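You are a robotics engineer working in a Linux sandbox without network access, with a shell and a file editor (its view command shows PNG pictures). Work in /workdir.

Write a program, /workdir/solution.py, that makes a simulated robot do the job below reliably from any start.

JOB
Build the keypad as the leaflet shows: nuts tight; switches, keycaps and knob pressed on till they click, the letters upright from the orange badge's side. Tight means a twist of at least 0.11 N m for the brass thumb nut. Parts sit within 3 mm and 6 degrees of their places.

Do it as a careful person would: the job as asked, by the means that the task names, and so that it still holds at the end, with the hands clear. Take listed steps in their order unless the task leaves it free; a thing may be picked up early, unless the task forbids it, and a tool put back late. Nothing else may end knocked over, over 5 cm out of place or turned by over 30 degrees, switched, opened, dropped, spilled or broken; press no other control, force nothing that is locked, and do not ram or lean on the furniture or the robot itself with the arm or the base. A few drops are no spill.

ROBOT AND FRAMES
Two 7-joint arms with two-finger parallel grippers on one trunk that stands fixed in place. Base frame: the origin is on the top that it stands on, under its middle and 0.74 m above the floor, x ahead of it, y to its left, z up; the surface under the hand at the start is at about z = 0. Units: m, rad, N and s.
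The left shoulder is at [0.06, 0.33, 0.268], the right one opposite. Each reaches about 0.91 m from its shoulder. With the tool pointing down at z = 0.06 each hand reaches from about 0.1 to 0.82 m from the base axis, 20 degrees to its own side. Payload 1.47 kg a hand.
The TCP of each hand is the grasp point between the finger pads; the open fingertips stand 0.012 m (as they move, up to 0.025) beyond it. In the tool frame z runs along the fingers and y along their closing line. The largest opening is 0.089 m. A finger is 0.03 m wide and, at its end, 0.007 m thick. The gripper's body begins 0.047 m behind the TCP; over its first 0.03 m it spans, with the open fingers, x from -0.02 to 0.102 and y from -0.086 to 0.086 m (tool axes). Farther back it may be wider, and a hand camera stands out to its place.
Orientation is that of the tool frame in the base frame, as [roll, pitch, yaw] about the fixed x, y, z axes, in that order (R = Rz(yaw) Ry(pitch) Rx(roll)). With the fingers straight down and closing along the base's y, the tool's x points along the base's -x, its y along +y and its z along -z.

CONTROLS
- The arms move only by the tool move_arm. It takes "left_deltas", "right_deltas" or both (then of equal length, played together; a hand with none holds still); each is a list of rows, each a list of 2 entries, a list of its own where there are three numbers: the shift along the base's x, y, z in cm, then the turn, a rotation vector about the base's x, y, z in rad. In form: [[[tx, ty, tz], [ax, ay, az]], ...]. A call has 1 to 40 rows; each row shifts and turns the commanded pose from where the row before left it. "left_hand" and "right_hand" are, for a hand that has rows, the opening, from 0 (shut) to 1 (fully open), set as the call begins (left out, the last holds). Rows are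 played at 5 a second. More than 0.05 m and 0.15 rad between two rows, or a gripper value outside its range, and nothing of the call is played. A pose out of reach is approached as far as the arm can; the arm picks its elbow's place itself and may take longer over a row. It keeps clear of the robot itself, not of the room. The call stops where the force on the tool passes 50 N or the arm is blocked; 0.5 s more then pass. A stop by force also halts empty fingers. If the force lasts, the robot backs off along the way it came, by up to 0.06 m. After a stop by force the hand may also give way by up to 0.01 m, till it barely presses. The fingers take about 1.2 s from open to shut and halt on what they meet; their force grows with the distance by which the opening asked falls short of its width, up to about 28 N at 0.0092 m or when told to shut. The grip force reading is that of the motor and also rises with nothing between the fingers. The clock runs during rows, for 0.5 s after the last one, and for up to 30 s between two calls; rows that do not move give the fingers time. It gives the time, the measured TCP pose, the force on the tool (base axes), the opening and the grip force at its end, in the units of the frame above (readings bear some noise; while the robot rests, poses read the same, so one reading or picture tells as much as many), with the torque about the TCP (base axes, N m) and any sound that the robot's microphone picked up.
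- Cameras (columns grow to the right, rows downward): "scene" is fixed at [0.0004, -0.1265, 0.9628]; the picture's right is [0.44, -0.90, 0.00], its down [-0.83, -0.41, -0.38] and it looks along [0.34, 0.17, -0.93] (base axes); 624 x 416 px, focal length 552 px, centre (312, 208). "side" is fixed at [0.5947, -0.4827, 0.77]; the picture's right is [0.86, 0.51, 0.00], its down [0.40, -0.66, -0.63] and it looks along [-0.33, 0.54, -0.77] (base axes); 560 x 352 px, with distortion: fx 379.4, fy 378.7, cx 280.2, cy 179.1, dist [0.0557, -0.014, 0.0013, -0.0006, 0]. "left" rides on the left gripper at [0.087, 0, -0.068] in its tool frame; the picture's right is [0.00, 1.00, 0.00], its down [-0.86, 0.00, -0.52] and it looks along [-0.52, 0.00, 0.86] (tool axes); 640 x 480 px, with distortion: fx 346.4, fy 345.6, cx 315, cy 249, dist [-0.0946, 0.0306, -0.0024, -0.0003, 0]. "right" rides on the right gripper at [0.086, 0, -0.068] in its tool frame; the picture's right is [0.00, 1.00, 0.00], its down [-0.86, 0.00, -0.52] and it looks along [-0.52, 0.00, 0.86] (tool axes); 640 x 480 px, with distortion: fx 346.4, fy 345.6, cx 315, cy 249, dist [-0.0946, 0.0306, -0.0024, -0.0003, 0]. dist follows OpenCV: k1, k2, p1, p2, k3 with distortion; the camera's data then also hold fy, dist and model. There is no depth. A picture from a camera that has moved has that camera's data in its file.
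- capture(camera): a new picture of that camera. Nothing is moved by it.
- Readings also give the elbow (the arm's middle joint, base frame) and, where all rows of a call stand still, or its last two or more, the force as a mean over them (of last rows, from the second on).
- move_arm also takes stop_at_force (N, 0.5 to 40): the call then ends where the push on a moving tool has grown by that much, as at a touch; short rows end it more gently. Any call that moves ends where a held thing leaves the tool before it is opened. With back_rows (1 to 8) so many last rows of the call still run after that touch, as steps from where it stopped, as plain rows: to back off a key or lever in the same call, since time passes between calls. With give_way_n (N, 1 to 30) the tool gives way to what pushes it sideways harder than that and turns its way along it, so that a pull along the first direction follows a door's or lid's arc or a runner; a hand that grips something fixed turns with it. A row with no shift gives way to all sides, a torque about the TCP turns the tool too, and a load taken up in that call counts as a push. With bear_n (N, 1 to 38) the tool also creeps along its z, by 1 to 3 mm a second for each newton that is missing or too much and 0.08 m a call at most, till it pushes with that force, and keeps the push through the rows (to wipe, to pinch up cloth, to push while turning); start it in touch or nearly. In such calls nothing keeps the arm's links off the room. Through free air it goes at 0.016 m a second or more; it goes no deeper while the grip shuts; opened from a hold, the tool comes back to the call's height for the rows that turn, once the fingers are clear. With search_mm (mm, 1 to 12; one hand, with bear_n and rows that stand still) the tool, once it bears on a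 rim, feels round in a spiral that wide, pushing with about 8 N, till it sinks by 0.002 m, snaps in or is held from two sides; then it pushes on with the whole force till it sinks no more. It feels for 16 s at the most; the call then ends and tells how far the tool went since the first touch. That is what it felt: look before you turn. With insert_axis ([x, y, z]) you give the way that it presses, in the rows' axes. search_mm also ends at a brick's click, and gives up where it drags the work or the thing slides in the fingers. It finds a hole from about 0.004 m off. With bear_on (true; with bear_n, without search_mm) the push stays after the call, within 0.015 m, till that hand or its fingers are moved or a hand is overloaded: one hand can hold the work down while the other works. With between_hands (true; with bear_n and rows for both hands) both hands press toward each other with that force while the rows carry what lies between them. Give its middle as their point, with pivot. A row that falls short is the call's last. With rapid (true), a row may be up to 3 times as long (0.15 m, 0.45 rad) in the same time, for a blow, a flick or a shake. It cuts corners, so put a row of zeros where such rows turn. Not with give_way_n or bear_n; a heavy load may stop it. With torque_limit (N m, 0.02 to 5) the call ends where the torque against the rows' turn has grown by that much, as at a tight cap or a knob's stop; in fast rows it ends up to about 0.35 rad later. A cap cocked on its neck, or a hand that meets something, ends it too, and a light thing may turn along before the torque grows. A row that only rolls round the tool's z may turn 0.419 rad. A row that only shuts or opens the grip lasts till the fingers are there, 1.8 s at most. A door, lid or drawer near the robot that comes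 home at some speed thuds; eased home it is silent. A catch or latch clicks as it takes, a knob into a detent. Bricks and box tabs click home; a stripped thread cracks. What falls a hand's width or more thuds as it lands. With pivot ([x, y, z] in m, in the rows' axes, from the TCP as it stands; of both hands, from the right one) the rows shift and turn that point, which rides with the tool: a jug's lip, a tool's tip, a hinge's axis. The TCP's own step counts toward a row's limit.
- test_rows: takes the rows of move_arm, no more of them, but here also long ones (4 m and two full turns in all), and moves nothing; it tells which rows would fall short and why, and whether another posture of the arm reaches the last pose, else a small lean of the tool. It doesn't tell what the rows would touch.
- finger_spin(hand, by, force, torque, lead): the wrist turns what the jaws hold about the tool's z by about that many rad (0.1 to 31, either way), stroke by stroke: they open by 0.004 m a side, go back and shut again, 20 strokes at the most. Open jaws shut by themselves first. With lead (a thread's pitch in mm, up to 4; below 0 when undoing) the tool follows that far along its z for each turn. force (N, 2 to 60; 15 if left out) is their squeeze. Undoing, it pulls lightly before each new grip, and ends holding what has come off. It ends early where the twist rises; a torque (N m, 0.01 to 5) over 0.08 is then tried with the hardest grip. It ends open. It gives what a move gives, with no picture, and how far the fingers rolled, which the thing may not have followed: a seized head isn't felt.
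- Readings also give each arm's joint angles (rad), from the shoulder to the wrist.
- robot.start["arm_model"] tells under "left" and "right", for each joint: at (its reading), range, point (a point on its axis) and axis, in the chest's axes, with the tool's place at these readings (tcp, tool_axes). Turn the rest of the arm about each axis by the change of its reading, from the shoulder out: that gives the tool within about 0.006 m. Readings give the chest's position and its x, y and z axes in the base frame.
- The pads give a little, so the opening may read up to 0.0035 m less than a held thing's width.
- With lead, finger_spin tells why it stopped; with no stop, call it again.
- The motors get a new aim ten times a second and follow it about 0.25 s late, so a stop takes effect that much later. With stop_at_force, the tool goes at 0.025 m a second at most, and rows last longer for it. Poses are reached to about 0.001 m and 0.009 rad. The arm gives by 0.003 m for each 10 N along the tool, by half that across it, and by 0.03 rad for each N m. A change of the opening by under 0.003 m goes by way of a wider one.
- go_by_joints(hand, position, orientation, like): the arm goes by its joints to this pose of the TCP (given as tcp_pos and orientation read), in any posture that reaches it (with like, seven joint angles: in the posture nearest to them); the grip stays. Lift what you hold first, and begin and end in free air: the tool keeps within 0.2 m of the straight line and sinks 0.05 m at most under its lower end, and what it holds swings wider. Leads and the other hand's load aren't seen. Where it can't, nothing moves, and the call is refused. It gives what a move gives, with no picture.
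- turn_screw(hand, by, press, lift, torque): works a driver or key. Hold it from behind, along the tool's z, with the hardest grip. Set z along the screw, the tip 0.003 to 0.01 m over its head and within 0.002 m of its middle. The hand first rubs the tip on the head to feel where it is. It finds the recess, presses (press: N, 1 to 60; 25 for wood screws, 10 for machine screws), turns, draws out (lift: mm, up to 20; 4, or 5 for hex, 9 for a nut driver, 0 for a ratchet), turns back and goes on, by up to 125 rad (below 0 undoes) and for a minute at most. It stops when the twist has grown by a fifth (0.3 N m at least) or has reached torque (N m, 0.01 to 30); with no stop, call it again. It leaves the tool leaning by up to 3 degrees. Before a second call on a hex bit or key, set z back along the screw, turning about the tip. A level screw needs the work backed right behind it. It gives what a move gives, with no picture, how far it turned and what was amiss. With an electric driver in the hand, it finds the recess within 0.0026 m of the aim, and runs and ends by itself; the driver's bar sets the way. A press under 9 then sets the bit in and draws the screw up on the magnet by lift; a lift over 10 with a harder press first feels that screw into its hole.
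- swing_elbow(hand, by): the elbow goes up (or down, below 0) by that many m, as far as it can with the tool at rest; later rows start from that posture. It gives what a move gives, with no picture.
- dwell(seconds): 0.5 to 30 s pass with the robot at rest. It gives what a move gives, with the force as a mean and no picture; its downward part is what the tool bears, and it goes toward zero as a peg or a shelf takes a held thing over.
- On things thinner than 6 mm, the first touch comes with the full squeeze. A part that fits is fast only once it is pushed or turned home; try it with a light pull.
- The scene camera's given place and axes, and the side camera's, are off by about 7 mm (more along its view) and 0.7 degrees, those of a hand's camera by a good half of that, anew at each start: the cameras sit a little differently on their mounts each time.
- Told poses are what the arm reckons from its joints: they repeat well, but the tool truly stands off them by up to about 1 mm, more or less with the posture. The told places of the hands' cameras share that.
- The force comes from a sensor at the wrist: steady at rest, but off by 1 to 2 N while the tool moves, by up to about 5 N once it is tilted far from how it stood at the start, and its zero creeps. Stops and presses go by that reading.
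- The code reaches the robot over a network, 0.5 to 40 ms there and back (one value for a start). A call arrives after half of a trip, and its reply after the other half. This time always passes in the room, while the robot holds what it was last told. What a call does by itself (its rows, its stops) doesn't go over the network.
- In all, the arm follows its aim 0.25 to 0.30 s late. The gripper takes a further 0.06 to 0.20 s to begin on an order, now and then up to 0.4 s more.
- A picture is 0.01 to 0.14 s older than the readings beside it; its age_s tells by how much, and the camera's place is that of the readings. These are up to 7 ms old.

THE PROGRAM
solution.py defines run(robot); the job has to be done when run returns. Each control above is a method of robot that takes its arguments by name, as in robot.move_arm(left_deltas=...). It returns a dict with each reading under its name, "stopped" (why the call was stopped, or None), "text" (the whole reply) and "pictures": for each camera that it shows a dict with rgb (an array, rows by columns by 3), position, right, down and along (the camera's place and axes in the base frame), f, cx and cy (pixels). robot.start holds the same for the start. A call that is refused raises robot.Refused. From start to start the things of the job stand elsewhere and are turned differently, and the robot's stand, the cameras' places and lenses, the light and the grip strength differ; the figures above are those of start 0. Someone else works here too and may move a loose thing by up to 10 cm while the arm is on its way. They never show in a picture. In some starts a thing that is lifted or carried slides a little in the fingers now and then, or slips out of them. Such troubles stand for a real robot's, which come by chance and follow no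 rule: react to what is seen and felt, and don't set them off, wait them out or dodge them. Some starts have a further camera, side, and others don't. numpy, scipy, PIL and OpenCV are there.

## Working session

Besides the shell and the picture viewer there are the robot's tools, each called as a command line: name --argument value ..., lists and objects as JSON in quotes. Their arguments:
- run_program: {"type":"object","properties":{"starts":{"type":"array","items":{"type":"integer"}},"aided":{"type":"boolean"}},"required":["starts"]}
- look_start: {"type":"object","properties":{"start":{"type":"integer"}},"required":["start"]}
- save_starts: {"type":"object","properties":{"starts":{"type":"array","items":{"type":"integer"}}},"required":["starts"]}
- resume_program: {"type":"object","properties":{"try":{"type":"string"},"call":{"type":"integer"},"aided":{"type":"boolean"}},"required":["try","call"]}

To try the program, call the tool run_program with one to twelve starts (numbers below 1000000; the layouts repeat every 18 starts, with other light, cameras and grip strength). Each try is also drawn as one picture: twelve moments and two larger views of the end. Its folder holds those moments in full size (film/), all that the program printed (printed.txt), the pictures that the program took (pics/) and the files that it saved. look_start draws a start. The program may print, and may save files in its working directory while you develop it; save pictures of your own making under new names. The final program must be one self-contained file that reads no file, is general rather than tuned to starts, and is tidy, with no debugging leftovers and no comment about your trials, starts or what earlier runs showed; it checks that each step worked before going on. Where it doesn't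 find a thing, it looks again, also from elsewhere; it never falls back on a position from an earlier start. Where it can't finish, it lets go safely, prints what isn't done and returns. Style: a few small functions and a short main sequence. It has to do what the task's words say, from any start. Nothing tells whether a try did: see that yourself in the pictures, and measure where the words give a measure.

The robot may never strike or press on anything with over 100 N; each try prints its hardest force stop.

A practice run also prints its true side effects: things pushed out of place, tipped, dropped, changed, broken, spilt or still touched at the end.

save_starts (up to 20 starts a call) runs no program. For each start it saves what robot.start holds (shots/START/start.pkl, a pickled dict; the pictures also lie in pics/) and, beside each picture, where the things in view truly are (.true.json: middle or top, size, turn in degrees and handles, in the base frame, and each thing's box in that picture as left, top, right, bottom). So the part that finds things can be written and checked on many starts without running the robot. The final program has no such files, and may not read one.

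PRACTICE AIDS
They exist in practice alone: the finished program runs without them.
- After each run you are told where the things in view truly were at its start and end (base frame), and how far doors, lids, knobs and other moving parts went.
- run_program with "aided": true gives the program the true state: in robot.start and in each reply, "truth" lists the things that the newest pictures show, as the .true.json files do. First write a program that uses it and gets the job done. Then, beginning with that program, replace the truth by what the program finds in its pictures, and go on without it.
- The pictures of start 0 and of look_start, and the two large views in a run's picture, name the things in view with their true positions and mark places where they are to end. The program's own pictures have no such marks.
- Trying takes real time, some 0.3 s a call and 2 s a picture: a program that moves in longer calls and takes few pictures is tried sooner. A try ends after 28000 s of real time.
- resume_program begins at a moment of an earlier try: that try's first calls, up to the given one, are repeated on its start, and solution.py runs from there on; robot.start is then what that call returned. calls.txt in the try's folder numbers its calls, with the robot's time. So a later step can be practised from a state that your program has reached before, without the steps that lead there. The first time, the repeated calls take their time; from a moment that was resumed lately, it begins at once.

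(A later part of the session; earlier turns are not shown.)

```bash
cd /workdir; cat dev/p3_room.py dev/p4_find.py
```

```text
# ------------------------------------------------------------------ the room

CELL = 2 * MM
TABLE = grid(np.arange(0, 0.62, CELL), np.arange(-0.6, 0.599, CELL), [0]).reshape(-1, 600, 3)


class Room:
    """All that the arms have to keep clear of. The parts that are fitted count as the base's own shape."""

    def __init__(self):
        self.trunk = Thing('trunk', pose())
        self.things, self.fitted, self.mistakes = [self.trunk], [], []

    def all(self, *kinds):
        return [thing for thing in self.things if thing.kind in kinds]

    def but(self, *things):
        return [thing for thing in self.things if thing not in things]

    @property
    def keypad(self):
        if not self.all('base'):
            raise Trouble('the base is not to be seen')
        return self.all('base')[0]

    def ground(self, points):
        """The height of the table or the board under the points."""
        return sum(8 * MM * (np.abs(apply(inv(board.pose), points))[..., :2] < board.shape.half[:2]).all(-1)
                   for board in self.all('board'))

    def clearance(self, spheres, ignore=(), within=12 * MM):
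        """The least gap between each stack of balls and the room, as far as it is under the reach given."""
        points, radii = spheres[..., :3], spheres[..., 3]
        gap = np.minimum.reduce([points[..., 2], 0.6 - np.abs(points[..., 1]), 0.64 - points[..., 0], radii + within]) - radii
        for thing in self.but(*ignore):
            reach = np.abs(thing.pose[:3, :3]) @ thing.shape.half + within
            near = np.logical_and.reduce([np.abs(points[..., k] - thing.centre[k]) < reach[k] + radii for k in range(3)])
            if near.any():
                local, r = apply(inv(thing.pose), points[near]), radii[near]
                gap[near] = np.minimum.reduce([gap[near]] + [s.distance(local, r + within) - r for s in thing.shape.bodies])
        return gap.min(-1, initial=within)

    def hidden(self, eyes, point):
        """From which of the eyes something tall stands before the point."""
        rays = point + np.linspace(0.25, 1, 12)[:, None] * (eyes - point)[:, None]
        return self.clearance(balls(rays, 9 * MM)) < 0

    def leeway(self, points):
        """How far the flat and empty ground reaches around each point."""
        free = np.uint8(cv2.Laplacian(self.ground(TABLE), -1) == 0)
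        for thing in self.things:
            for solid in thing.shape.bodies[thing.kind == 'board':]:
                cells = (apply(thing.pose, solid.corners) - TABLE[0, 0])[:, [1, 0]] / CELL
                cv2.fillConvexPoly(free, cv2.convexHull(cells.round().astype(np.int32)), 0)
        return sample(cv2.distanceTransform(free, cv2.DIST_L2, 5), (points - TABLE[0, 0])[..., [1, 0]] / CELL) * CELL


# ------------------------------------------------------------------ finding things

# The parts of the kit and how many there are of each.
STRIPS = ['foam', 'circuit', 'plate']
LONG, SMALL = ['base', *STRIPS], ['nut', 'switch', *CAPS, 'knob']
KIT = {**dict.fromkeys(LONG + SMALL, 1), 'nut': 2, 'switch': 5}

# Each keycap's legend, its width in mm, and whether it is paler (1) or darker (-1) than the cap.
LEGENDS = {'red': ('ESC', 11.6, 1), 'green': ('GO', 8.6, 1), 'yellow': ('ON', 8.2, -1), 'blue': ('UP', 7.8, 1),
           'white': ('RUN', 11.6, -1)}


@lru_cache(None)
def lettering(kind):
    """A picture of the keycap's legend, with 4 pixels to the mm."""
    word, width, ink = LEGENDS[kind]
    page = cv2.putText(np.zeros((160, 400), np.uint8), word, (20, 120), cv2.FONT_HERSHEY_SIMPLEX, 4, 255, 16)
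    x, y, w, h = cv2.boundingRect(page)
    half = round(width * 2)
    letters = cv2.resize(np.float32(page[y:y + h, x:x + w]), (2 * half, 18), interpolation=cv2.INTER_AREA)
    return ink * cv2.GaussianBlur(np.pad(letters, ((5, 5), (25 - half, 25 - half))), (0, 0), 1.2)


def read_legend(views, kind, T, trust=0.0):
    """The keycap's pose, turned so that its legend reads best, and how well it does; about 0 is middling."""
    face = (grid(15.5 - np.arange(32), np.arange(54) - 26.5, [48])[:, [1, 0, 2]] * MM / 4).reshape(32, 54, 3)
    poses, matches = T @ about(Z, turns(4)), np.array([trust, 0, 0, 0])
    views = [view for view in views if unit(view.eye - T[:3, 3]) @ T[:3, 2] > 0.3]
    for k, turned in enumerate(poses):
        for view in views:
            patch = sample(view.rgb, view.project(apply(turned, face))).mean(2)
            matches[k] += (cv2.matchTemplate(patch, lettering(kind), cv2.TM_CCOEFF_NORMED).max() - 0.55) / len(views)
    return poses[matches.argmax()], matches.max()


def colour_score(views, shape, poses, count):
    """How well the pictures show the shape's paints where it would be at each of the poses; about 1 at best."""
    speckles, poses, total = shape.speckles(count), np.float32(poses), 0
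    eyes = apply(inv(poses), np.float32([view.eye for view in views])) - np.float32(shape.middle)
    far = norm(eyes, axis=-1, keepdims=True)
    eyes *= far.reshape(-1, len(views), 1).mean(0) ** 2 / far ** 3
    for paint, rows in speckles.items():
        points = apply(poses, rows[:, :3])
        for k, view in enumerate(views):
            facing = np.maximum(eyes[..., k, :] @ rows[:, 3:].T, 0)
            total += (facing * view.evidence(paint, view.pixels(points))).sum(-1)
    return total * 4 / sum(map(len, speckles.values())) / len(views)


def climb(views, shape, poses, stride, count):
    """Improves the poses on the colour score, by steps up to the stride along and about their axes.
    Gives those that did best, the best first, with their scores."""
    middle, poses = pose(shape.middle), poses.reshape(-1, 4, 4)
    moving = np.diag(stride)[np.flatnonzero(stride)]
    for scale in np.geomspace(1, 0.15, 9):
        steps = scale * np.vstack([np.zeros(6), moving, -moving])
        scores = colour_score(views, shape, poses[:, None] @ middle @ pose(steps[:, :3], steps[:, 3:]) @ inv(middle), count)
        up, down = np.split(scores[:, 1:] - scores[:, :1], 2, axis=1)
        step = (up - down) / (np.maximum(-2 * (up + down), np.abs(up - down)) + 1e-3) @ moving * scale
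        poses = poses @ middle @ pose(step[:, :3], step[:, 3:]) @ inv(middle)
        poses = poses[np.argsort(-scores.max(1))[:max(6, int(0.7 * len(poses)))]]
    scores = colour_score(views, shape, poses, count)
    return poses[np.argsort(-scores)], np.sort(scores)[::-1]


def rough_poses(views, shape, point, count):
    """Poses of a small part near the point, an upright one first, with their colour scores."""
    centred = pose(-shape.middle)
    upright = pose(point + grid([-3, 3], [-3, 3], [0]) * MM)[:, None] @ about(Z, np.array([0, 30, 60]) * DEG)
    tumbled = about(Z, turns(8))[:, None, None] @ about(X, np.array([35, 90, 130, 180]) * DEG)[:, None] @ about(Z, [0, 45 * DEG])
    first, scores = climb(views, shape, upright @ centred, [4 * MM] * 3 + [0, 0, 0.3], count)
    others, more = climb(views, shape, pose(apply(first[0], shape.middle)) @ tumbled @ centred, [2.5 * MM] * 3 + [0.3] * 3, count)
    return np.vstack([first[:1], others]), np.r_[scores[0], more - 0.08]


def locate(views, part, blockers=()):
    """The part's pose near where it is thought to be, however it lies, and the share of its edges that were found."""
    shape, found = part.shape, []
    if part.kind in LONG:
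        guesses = part.pose @ pose(grid([-8, 8], [-4, 4], [0]) * MM)
        flat = climb(views, shape, level(guesses), [6 * MM, 5 * MM, 4 * MM, 0, 0, 0.05], 1200)[0][0]
        free = climb(views, shape, guesses, [6 * MM, 5 * MM, 4 * MM, 0.12, 0.04, 0.05], 1200)[0][0]
        guesses, over, count = np.array([flat, free, part.pose]), about(Z, np.pi), 1200
    else:
        guesses, count = rough_poses(views, shape, part.centre, 250)[0][:5], 250
        over = pose(shape.middle) @ about(X, np.pi) @ pose(-shape.middle)
    for T in [*guesses, *guesses @ over]:
        upright = tilt(T) < 1e-4
        T, share = fit_edges(views, shape, T, [2 * MM] * 3 + [0.004 if upright else 0.2] * 2 + [0.2], blockers)
        T, match = read_legend(views, part.kind, T) if part.kind in CAPS else (T, 0)
        merit = share + 0.5 * match + 0.3 * colour_score(views, shape, T[None], count)[0]
        found.append((merit + upright * (0.02 if part.kind in LONG else 0.08), T, share))
    return max(found, key=lambda fit: fit[0])[1:]


class Plan:
    """The table from above, pieced together from pictures."""

    def __init__(self, views, room):
        self.points = TABLE + np.multiply.outer(room.ground(TABLE) + 9 * MM, Z)
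        self.views, self.pixels = views, [view.pixels(np.float32(self.points)) for view in views]
        self.weights = [np.float32(unit(view.eye - self.points)[..., 2] ** 6) for view in views]
        self.explain(room.things)

    def explain(self, things):
        for view in self.views:
            view.explain(things)

    def evidence(self, paints):
        total, shown = 0, 0.03
        for view, pixels, weight in zip(self.views, self.pixels, self.weights):
            total += weight * np.max([view.evidence(paint, pixels) for paint in paints], 0)
            shown += weight * view.unexplained.take(pixels)
        return total / shown

    def patches(self, paints, half, yaws, count):
        """Poses of the rectangles of that half size which stand out most in these paints, with their merits."""
        evidence, rim = self.evidence(paints), 8 * MM
        cells = np.arange(-int((norm(half) + rim) / CELL) - 1, int((norm(half) + rim) / CELL) + 2)
        offsets = grid(cells, cells, [0]).reshape(len(cells), len(cells), 3) * CELL
        merit, best = np.full(evidence.shape, -9.0), np.zeros(evidence.shape)
        for yaw in yaws:
            out = (np.abs(apply(about(Z, -yaw), offsets))[..., :2] - half).max(-1)
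            inside, around = out < 0, (out > 2 * MM) & (out < rim)
            found = cv2.filter2D(evidence, -1, np.float32(inside / inside.sum() - 0.6 * around / around.sum()))
            merit, best = np.maximum(merit, found), np.where(found > merit, yaw, best)
        while merit.max() > 0.5 and count:
            cell, count = np.unravel_index(merit.argmax(), merit.shape), count - 1
            yield pose(self.points[cell], best[cell] * Z), merit.max()
            merit[norm(self.points - self.points[cell], axis=2) < 1.5 * half.min()] = -9

    def heaps(self):
        """Bodies that cover the heaps of cloth."""
        for paint in ('red', 'orange', 'mustard', 'green'):
            mask = cv2.morphologyEx(np.uint8(cv2.blur(self.evidence([paint]), (5, 5)) > 0.2), cv2.MORPH_OPEN, np.ones((15, 15)))
            count, labels = cv2.connectedComponents(mask)
            for k in range(1, count):
                foot = TABLE[labels == k]
                yield Thing('cloth', pose(), Shape(Solid(paint, foot, foot + 20 * MM * Z, 0.6 * foot + 0.4 * foot.mean(0) + 70 * MM * Z)))

    def nearest(self, point):
        """The four pictures that show the point best."""
        shown = [view for view in self.views if view.shows(view.project(point), 12)] or self.views
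        return sorted(shown, key=lambda view: norm(view.eye - point) - view.unexplained.take(view.pixels(point)))[:4]


def find_furniture(views, room):
    """Finds the wooden board and the leaflet behind it."""
    shape = SHAPES['board']
    for board, _ in Plan(views, room).patches(['wood'], shape.half[:2], np.arange(-102, -77, 3) * DEG, 1):
        board = climb(views, shape, board @ along(Z, -9 * MM), [4 * MM, 4 * MM, 0, 0, 0, 0.02], 3000)[0][0]
        board = fit_edges(views, Shape(shape.solids[0]), board, [3 * MM, 3 * MM, 1e-5, 1e-4, 1e-4, 0.02])[0]
        guesses = board @ pose(grid(np.linspace(-0.16, 0.16, 9), [0.145, 0.185], [0]))
        leaflet = climb(views, SHAPES['leaflet'], guesses, [20 * MM, 20 * MM, 0, 0, 0, 0.08], 2000)[0][0]
        room.things += [Thing('board', board), Thing('leaflet', leaflet)]


def find_long_parts(plan, room, known):
    """Finds the base and the loose strips, where they stand out or where they were known to be."""
    for kind in (kind for kind in LONG if kind not in room.fitted):
        guesses = [part for part in known if part.kind == kind]
        shape = guesses[0].shape if guesses else SHAPES[kind]
        paints = [SHAPES[layer].solids[0].paint for layer in LONG if layer == kind or (kind == 'base' and layer in room.fitted)]
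        guesses += [Thing(kind, T @ along(Z, -5 * MM), shape) for T, _ in plan.patches(paints, shape.half[:2], turns(72)[:36], 1)]
        fits = [(*locate(plan.nearest(part.centre), part), part) for part in guesses]
        if fits:
            T, _, part = max(fits, key=lambda fit: fit[1])
            part.pose = T
            room.things.append(part)
            plan.explain(room.things)


def find_small_parts(plan, room):
    """Finds as many of each small part as are still loose, the likeliest first."""
    missing, suspects = {kind: KIT[kind] - room.fitted.count(kind) for kind in SMALL}, []
    for kind in filter(missing.get, SMALL):
        for T, merit in plan.patches(list(SHAPES[kind].speckles(80)), np.full(2, 8 * MM), [0.0], 14):
            poses, scores = rough_poses(plan.nearest(T[:3, 3]), SHAPES[kind], T[:3, 3], 80)
            part = Thing(kind, poses[scores.argmax()])
            doubts = sum(other.kind == kind and norm(other.centre - part.centre) < 10 * MM for other in room.mistakes)
            suspects.append((scores.max() * merit * 0.6 ** doubts, part))
    for score, part in sorted(suspects, key=lambda suspect: -suspect[0]):
        if missing[part.kind] and score > 0.15 and all(norm(part.centre - other.centre) > 10 * MM for other in room.all(*SMALL)):
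            room.things.append(part)
            missing[part.kind] -= 1


def map_table(views, room):
    """Finds all that lies on the table anew."""
    known, room.things = room.all(*LONG), room.all('trunk', 'board', 'leaflet')
    if not room.all('board'):
        find_furniture(views, room)
    plan = Plan(views, room)
    find_long_parts(plan, room, known)
    room.things += plan.heaps()
    plan.explain(room.things)
    find_small_parts(plan, room)
```

```bash
cd /workdir; cat dev/p5_arm.py dev/p6_grasp.py
```

```text
# ------------------------------------------------------------------ arms

class Arm:
    """The kinematics of one arm, for a whole stack of postures at once."""

    def __init__(self, start, side):
        model, chest = start['arm_model'][side], np.array(start['chest position'])
        self.at, self.range = np.array(model['at']), np.array(model['range'])
        self.points, self.axes = model['point'] + chest, unit(np.array(model['axis']))
        self.tool = with_axes(model['tcp'] + chest, model['tool_axes'])

    def place(self, q):
        """The tool's pose, a point on each joint's axis and that axis."""
        T, points, axes = np.tile(np.eye(4), (len(q), 1, 1)), [], []
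        for point, axis, angle in zip(self.points, self.axes, (q - self.at).T):
            points.append(apply(T, point))
            axes.append(T[:, :3, :3] @ axis)
            T = T @ pose(point) @ about(axis, angle) @ pose(-point)
        return T @ self.tool, np.stack(points, 1), np.stack(axes, 1)

    def solve(self, T, swivel=0.0):
        """Postures with the elbow up for these tool poses, and how far each is from a joint's limit."""
        out = T[:, :3, 3] - 0.2 * T[:, :3, 2] - self.points[0]
        q = np.tile([0, 0, swivel, 2.0, 0, 1.14, 0], (len(T), 1))
        q[:, 0] = self.axes[0, 2] * np.arctan2(out[:, 1], out[:, 0])
        now, _, axes = self.place(q)
        q[:, 6] = np.arctan2((np.cross(now[:, :3, 0], T[:, :3, 0]) * axes[:, 6]).sum(1), (now * T)[:, :3, 0].sum(1))
        for _ in range(14):
            now, points, axes = self.place(q)
            error = np.c_[T[:, :3, 3] - now[:, :3, 3], 0.3 * turn_between(now, T)]
            J = np.concatenate([np.cross(axes, now[:, None, :3, 3] - points), 0.3 * axes], 2)
            J[:, 2] = 0
            step = (J @ np.linalg.solve(J.swapaxes(1, 2) @ J + 1e-4 * np.eye(6), error[..., None]))[..., 0]
            q = q + step / np.maximum(1, np.abs(step).max(1, keepdims=True) / 0.5)
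        q[:, [0, 4, 6]] = (q[:, [0, 4, 6]] + np.pi) % (2 * np.pi) - np.pi
        spare = np.minimum(q - self.range[:, 0], self.range[:, 1] - q).min(1)
        return q, np.where(norm(error, axis=1) < MM, spare, -1)

    def balls(self, q):
        """Balls over the elbow, the forearm and the wrist."""
        points = self.place(q)[1]
        forearm = points[:, 3:4] + np.linspace(0, 1, 5)[:, None] * (points[:, 5:6] - points[:, 3:4])
        return balls(forearm, [0.105, 0.08, 0.065, 0.06, 0.06])


# Where the camera is meant to sit on the hand, the joints' margin, the least height for travel, the fingers' play.
MOUNT = with_axes([86.6 * MM, 0, -67.7 * MM], [[0, 1, 0], [-0.856, 0, -0.517], [-0.517, 0, 0.856]])
SPARE, HEADROOM, PLAY = 0.025, 32 * MM, 7 * MM


def hand_pose(at, yaw=0.0, lean=0.0):
    """Fingers down; at yaw 0 the camera is on the robot's side, and a lean above 0 raises it."""
    return pose(at) @ about(Z, yaw) @ DOWN @ about(Y, lean)


def backed(T, length=20 * MM):
    return T @ along(Z, -length)


def hover(T):
    """Where the hand waits before it closes in on a pose."""
    return along(Z, 30 * MM) @ backed(T)


class Hand:
    """One arm with its gripper and camera. Its load sits at the pose 'hold' in the tool frame."""

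    def __init__(self, robot, side, room):
        self.robot, self.side, self.room, self.arm = robot, side, room, Arm(robot.start, side)
        self.sign = 1 if side == 'left' else -1
        self.reply, self.mount, self.other, self.parked = robot.start, MOUNT, None, True
        self.aim, self.load, self.hold = self.tool, None, None

    def read(self, name):
        return np.array(self.reply[f'{self.side}_{name}'])

    @property
    def tool(self):
        return pose(self.read('tcp_pos'), Rotation.from_euler('xyz', self.read('orientation')).as_rotvec())

    @property
    def width(self):
        return float(self.read('width'))

    @property
    def clicked(self):
        return bool(re.search('heard.*(snap|click)', self.reply['text']))

    def picture(self):
        return self.robot.capture(camera=self.side)['pictures'][self.side]

    def look(self):
        return View(self.picture(), self.tool, self.mount, self.width)

    def line(self, *stops, step=25 * MM, opening=None, **options):
        """Moves straight from pose to pose. Tells whether it got to the last."""
        rows = []
        for start, stop in zip((self.aim, *stops), stops):
            shift, turn = stop[:3, 3] - start[:3, 3], turn_between(start, stop)
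            count = int(np.clip(np.ceil(max(norm(shift) / step, norm(turn) / 0.14)), 1, 40 // len(stops)))
            rows += [[(100 * shift / count).tolist(), (turn / count).tolist()]] * count
        if opening is not None:
            options[self.side + '_hand'] = float(np.clip(opening / OPEN, 0, 1))
        self.reply = self.robot.move_arm(**{self.side + '_deltas': rows}, **options)
        arrived = not self.reply['stopped'] and 'out of reach' not in self.reply['text']
        self.aim = stops[-1] if arrived and 'search_mm' not in options else self.tool
        return arrived

    def grip(self, opening):
        self.line(self.aim, opening=opening)

    def advance(self, length, force, step=1 * MM):
        """Moves along the fingers, or back, till that force is met. Tells whether it went all the way."""
        return self.line(self.aim @ along(Z, length), step=step, stop_at_force=force)

    def withdraw(self):
        return self.line(backed(self.aim), hover(self.aim), step=10 * MM, stop_at_force=18)

    def settle(self, T, span):
        """Comes down to the pose, over again till the play of the joints is made up for across that span."""
        aim = T
        for _ in range(3):
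            self.line(backed(aim, 8 * MM), aim, step=5 * MM)
            miss, turn = T[:3, 3] - self.tool[:3, 3], turn_between(self.tool, T)
            if norm(miss[:2]) + span * abs(turn[2]) < 0.35 * MM:
                break
            aim = pose(aim[:3, 3] + 0.7 * miss, 0.7 * turn) @ pose(-aim[:3, 3]) @ aim

    def release(self):
        """Lets go of the load and draws back."""
        self.grip(min(self.width + PLAY, OPEN))
        self.load.pose = self.tool @ self.hold
        self.room.things.append(self.load)
        self.load = None
        self.withdraw()

    def can_pass(self, q, T):
        """For each posture, whether the arm, the hand and its load have room to travel there."""
        own = hand_balls(round(self.width, 3))
        if self.load:
            own = np.vstack([own, balls(apply(self.hold, self.load.shape.skin), 0)])
        points = apply(T, own[:, :3])
        hand = self.room.clearance(balls(points, np.maximum(own[:, 3], 10 * MM)))
        arm = self.room.clearance(self.arm.balls(q), [self.room.trunk])
        return (hand > 0) & (arm > 0) & (points[..., 2].min(-1) > HEADROOM)

    def ways(self, goal):
        """Ways from here to a posture that keep clear of the room, the shortest first."""
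        start = self.read('joint angles')
        home = self.arm.solve(hand_pose([[0.3, 0.17 * self.sign, 0.2]], np.pi))[0][0]
        middle = (start + goal) / 2
        detours = [[np.r_[(middle + share * (home - middle))[:6], roll]]
                   for share in (0.3, 1) for roll in (middle[6], start[6], goal[6])]
        for way in [[], *detours, [np.r_[home[:6], start[6]], np.r_[home[:6], goal[6]]]]:
            q = np.vstack([np.linspace(a, b, int(np.abs(b - a).max() / 0.05) + 3) for a, b in zip([start, *way], [*way, goal])])
            q = q[np.minimum(np.abs(q - start).max(1), np.abs(q - goal).max(1)) > 0.05]
            if not len(q) or self.can_pass(q, self.arm.place(q)[0]).all():
                yield [*way, goal]

    def travel(self, T):
        """Goes through free air to the pose. Tells whether a way was found."""
        if not self.other.parked:
            self.other.park()
        for way in self.ways(self.arm.solve(T[None])[0][0]):
            for posture, stop in zip(way, [*self.arm.place(np.array(way))[0][:-1], T]):
                try:
                    self.reply = self.robot.go_by_joints(
                        hand=self.side, position=stop[:3, 3].tolist(), like=posture.tolist(),
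                        orientation=Rotation.from_matrix(stop[:3, :3]).as_euler('xyz').tolist())
                except self.robot.Refused:
                    return False
                self.aim, self.parked = self.tool if self.reply['stopped'] else stop, False
                if self.reply['stopped']:
                    raise Trouble(f'the {self.side} arm was stopped: {self.reply["stopped"]}')
            return True
        return False

    def go(self, poses, costs=0.0):
        """Travels to the best of the poses that can be reached."""
        q, spare = self.arm.solve(poses)
        good = np.argsort(costs + 0.1 * norm(q - self.read('joint angles'), axis=1))
        good = good[spare[good] > SPARE][:200]
        if not any(self.travel(poses[i]) for i in good[self.can_pass(q[good], poses[good])][:10]):
            raise Trouble(f'the {self.side} arm finds no way to where it is needed')

    def park(self):
        self.go(hand_pose([0.27, 0.44 * self.sign, 0.27], turns(8)))
        self.parked = True

    def crowding(self, poses, openings):
        """A cost for closing in on each pose with that opening: low where there is room, endless where there is none."""
        q, spare = self.arm.solve(np.vstack([poses, hover(poses)]))
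        spare = np.minimum(spare - SPARE, self.room.clearance(self.arm.balls(q), [self.room.trunk]))
        good, costs = np.flatnonzero(spare.reshape(2, -1).min(0) > 0), np.full(len(poses), np.inf)
        if len(good):
            own = np.array([hand_balls(opening) for opening in np.broadcast_to(openings, costs.shape)[good].round(3)])[:, None]
            path = np.concatenate([backed(poses[good, None], np.array([0, 4, 10, 20]) * MM), hover(poses[good, None])], 1)
            gaps = self.room.clearance(balls(apply(path, own[..., :3]), own[..., 3]), within=5 * MM) / MM
            gap = gaps[:, 1:].min(1)
            costs[good] = np.where((gaps[:, 0] > -0.8) & (gap > 0.8), np.maximum(3 - gap, 0) / 2, np.inf)
        return costs

    def options(self, poses, openings, costs):
        """A few of the cheapest poses on which the hand can close in, as (cost, index)."""
        order, found = np.argsort(costs)[:np.isfinite(costs).sum()][:3000], []
        for batch in np.split(order, range(100, len(order), 100)):
            if len(batch) and not (len(found) > 5 and costs[batch[0]] > min(found)[0] - 0.2):
                total = costs[batch] + self.crowding(poses[batch], np.broadcast_to(openings, costs.shape)[batch])
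                found += [option for option in zip(total, batch) if option[0] < np.inf]
        return sorted(found)[:8]

    def approach(self, poses, opening, costs):
        """Travels to just short of the best of the poses, and gives its index."""
        for _, i in self.options(poses, opening, costs + 0.1 * norm(turn_between(self.aim, poses), axis=1)):
            if self.travel(hover(poses[i])):
                return i
        raise Trouble(f'the {self.side} hand finds no room where it is needed')

    def look_at(self, point, distance, shun, noise):
        """A close picture of the point, if possible from another side than the eyes to be shunned."""
        yaw, lean, ray, extra = grid(turns(12), np.array([0, -20, 20, 35]) * DEG, np.array([28, 42]) * DEG, [0, 0.015, 0.04, 0.1]).T
        sight = np.c_[-np.sin(ray), 0 * ray, np.cos(ray)] * (distance + extra)[:, None]
        poses = hand_pose(point, yaw, lean) @ pose(-sight - self.mount[:3, 3])
        eyes = apply(poses, self.mount[:3, 3])
        rays = unit(eyes - point)
        costs = 12 * extra + np.abs(lean) + 3 * np.abs(np.arccos(rays[:, 2]) - 28 * DEG) + 9 * self.room.hidden(eyes, point)
        for eye in shun:
            costs += 4 * np.maximum(0.8 - norm(rays - unit(eye - point), axis=1), 0)
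        self.go(poses, costs + noise(len(poses)))
        return self.look()

    def calibrate(self):
        """Learns from pictures of its own fingers where the camera sits."""
        shots = []
        for opening in (22 * MM, 50 * MM, OPEN):
            self.grip(opening)
            shots.append((self.picture(), self.width))
        mount, share = fit_mount(shots, MOUNT)
        if share < 0.2:
            raise Trouble(f'the {self.side} camera does not show the fingers well')
        self.mount = mount


# ------------------------------------------------------------------ choosing grasps

# The grasps from which a part can go straight to its seat, the best first: the width between the pads, the place
# along the part, and how far above its underside the fingertips end. And how many ways round it fits.
SPREAD = (0, -12, 12, -25, 25)
GRIPS = {
    'base': [(51.4, x, 2) for x in SPREAD],
    'foam': [(42, x, tips) for tips in (-1.5, 0.3) for x in SPREAD],
    'circuit': [(42, x, -2) for x in SPREAD] + [(12, SHAFT[0] + x, 2.2) for x in (0, -6, 6)],
    'plate': [(42, x, 0.5) for x in SPREAD],
    'nut': [(17.7, 0, 3.5)],
    'switch': [(14.5, x, 5.4) for x in (0, -3.5, 3.5)],
    **{colour: [(18.2, x, 2) for x in (0, -4, 4)] for colour in CAPS},
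    'knob': [(20, 0, 5)],
}
SYMMETRY = {'nut': 12, 'switch': 4, 'knob': 12}
LEANS = np.arange(-35, 56, 5) * DEG


def spins(kind):
    return about(Z, turns(SYMMETRY.get(kind, 1)))


def upright_holds(kind):
    """The kind's listed grasps as poses of the part in the tool frame, with widths and costs."""
    width, x, tips = np.repeat(GRIPS[kind], 2, axis=0).T * MM
    tools = pose(np.c_[x, 0 * x, tips + tip_reach(width)]) @ DOWN @ about(Z, np.arange(len(x)) * np.pi)
    return inv(tools), width, np.arange(len(x)) // 2 * 0.1


def release_height(hold, width):
    """How far above its seat a part is let go, so that the fingertips stay above what it is laid on."""
    return np.maximum(tip_reach(width) - hold[..., 2, 3] + 0.5 * MM, 0)


def seating_grasps(hands, part, seat):
    """Tool poses that take the part so that it can go to the seat, with holds, widths, openings and each hand's costs."""
    holds, widths, costs = upright_holds(part.kind)
    ways = spins(part.kind)[:, None] @ inv(holds)
    holds, widths = np.tile(holds, (len(ways), 1, 1)), np.tile(widths, len(ways))
    at_seat = along(Z, release_height(holds, widths)) @ seat @ ways.reshape(-1, 4, 4)
    costs = [np.tile(costs + hand.crowding(at_seat, widths + PLAY).reshape(len(ways), -1).min(0), len(ways)) for hand in hands]
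    return part.pose @ ways.reshape(-1, 4, 4), holds, widths, widths + PLAY, costs


def landings(shape, holds, width):
    """For each hold and each lean of the hand: the cost of setting the part down so, and the TCP's height then."""
    ups = hand_pose([0, 0, 0], 0, LEANS)[:, 2, :3]
    corners = apply(holds, shape.hull.corners)
    part = np.stack([(corners @ up).min(-1) for up in ups], -1)
    fingers = (np.array([(x, 0, tip_reach(width) - 3 * MM) for x in (-13.3 * MM, 13.3 * MM)]) @ ups.T).min(0) - 4 * MM
    heights = -np.minimum(part, fingers)
    tilts = np.arccos(np.clip(holds[..., :3, 2] @ ups.T, -1, 1))
    return tilts / (25 * DEG) + ((part + heights) / (5 * MM)) ** 2 + 0.3 * np.abs(LEANS), heights


def shifting_grasps(hands, part):
    """Tool poses that take the part, however it lies, so that it can be set down as upright as may be."""
    if part.kind in LONG:
        holds, widths, costs = upright_holds(part.kind)
        return part.pose @ inv(holds), holds, widths, widths + PLAY, [costs] * len(hands)
    shape, width, sides = part.shape, GRIPS[part.kind][0][0] * MM, SYMMETRY.get(part.kind, 4)
    skews = np.array([0, -15, 15, -30, 30] if sides == 4 else [0]) * DEG
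    side, skew, lean, shift, depth = grid(turns(sides), skews, LEANS[::2], np.array([0, -5, 5, -10, 10, -14, 14]) * MM,
                                          np.arange(-5, 6, 2.5) * MM).T
    lying = part.pose @ pose(shape.middle) @ about(Z, side)
    across = lying[:, :3, 1]
    tools = hand_pose(part.centre, np.arctan2(-across[:, 0], across[:, 1]) + skew, lean)
    swing = np.cross(across, tools[:, :3, 1])  # how the part turns as the fingers shut on it
    tools = tools @ pose(np.c_[shift, 0 * shift, depth - tip_reach(width)])
    holds = inv(tools) @ pose(part.centre, swing) @ pose(-part.centre) @ lying @ pose(-shape.middle)
    cheek = np.vstack(list(shape.speckles(600).values()))[:, :3]
    cheek = apply(holds, cheek[cheek[:, 1] > shape.half[1] - 0.7 * MM])
    covered = np.mean((np.abs(cheek[..., 0]) < 14 * MM) & (cheek[..., 2] < tip_reach(width) - 1 * MM), 1)
    tips = apply(tools, np.array([(x, 0, tip_reach(width) - 3 * MM) for x in (-13.3 * MM, 13.3 * MM)]))[..., 2].min(1) - 3 * MM
    good = (covered > 0.12) & (norm(swing, axis=1) < 0.6) & (tips > apply(part.pose, shape.hull.corners)[:, 2].min())
    tools, holds, swing = tools[good], holds[good], norm(swing[good], axis=1)
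    costs = 0.3 / covered[good] + 3 * swing + 0.3 * np.abs(lean[good]) + landings(shape, holds, width)[0].min(1)
    return tools, holds, np.full(len(tools), width), width * (1 + 0.7 * swing) + PLAY, [costs] * len(hands)


def resting_places(hand):
    """Tool poses that set the load down on flat and empty ground, with their costs."""
    shape, room = hand.load.shape, hand.room
    costs, heights = landings(shape, hand.hold, hand.width)
    spots = grid(np.arange(0.17, 0.44, 0.01), np.arange(-0.33, 0.335, 0.01), [0])
    spots[:, 2] = room.ground(spots)
    leans = np.argsort(costs)[:3 if hand.load.kind in SMALL else 1]
    tools = hand_pose(np.outer(heights[leans], Z), turns(12)[:, None], LEANS[leans])
    tools[..., :2, 3] = -apply(tools @ hand.hold, shape.middle)[..., :2]
    spine = apply(tools @ hand.hold, shape.middle + np.outer(np.linspace(-1, 1, 7), X) * (shape.half[0] - 0.6 * shape.half[1]))
    spine = spots[:, None, None, None] + spine
    spare = room.leeway(spine).min(-1) - shape.half[1]
    costs = costs[leans] + np.maximum(35 * MM - spare, 0) / (15 * MM) + 5 * norm(spine[..., :2] - [0.3, 0], axis=-1).max(-1)
    good = np.nonzero((spare > 6 * MM) & (spine[..., 0].min(-1) > 0.16))
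    return pose(spots[good[0]]) @ tools[good[1:]], costs[good]
```

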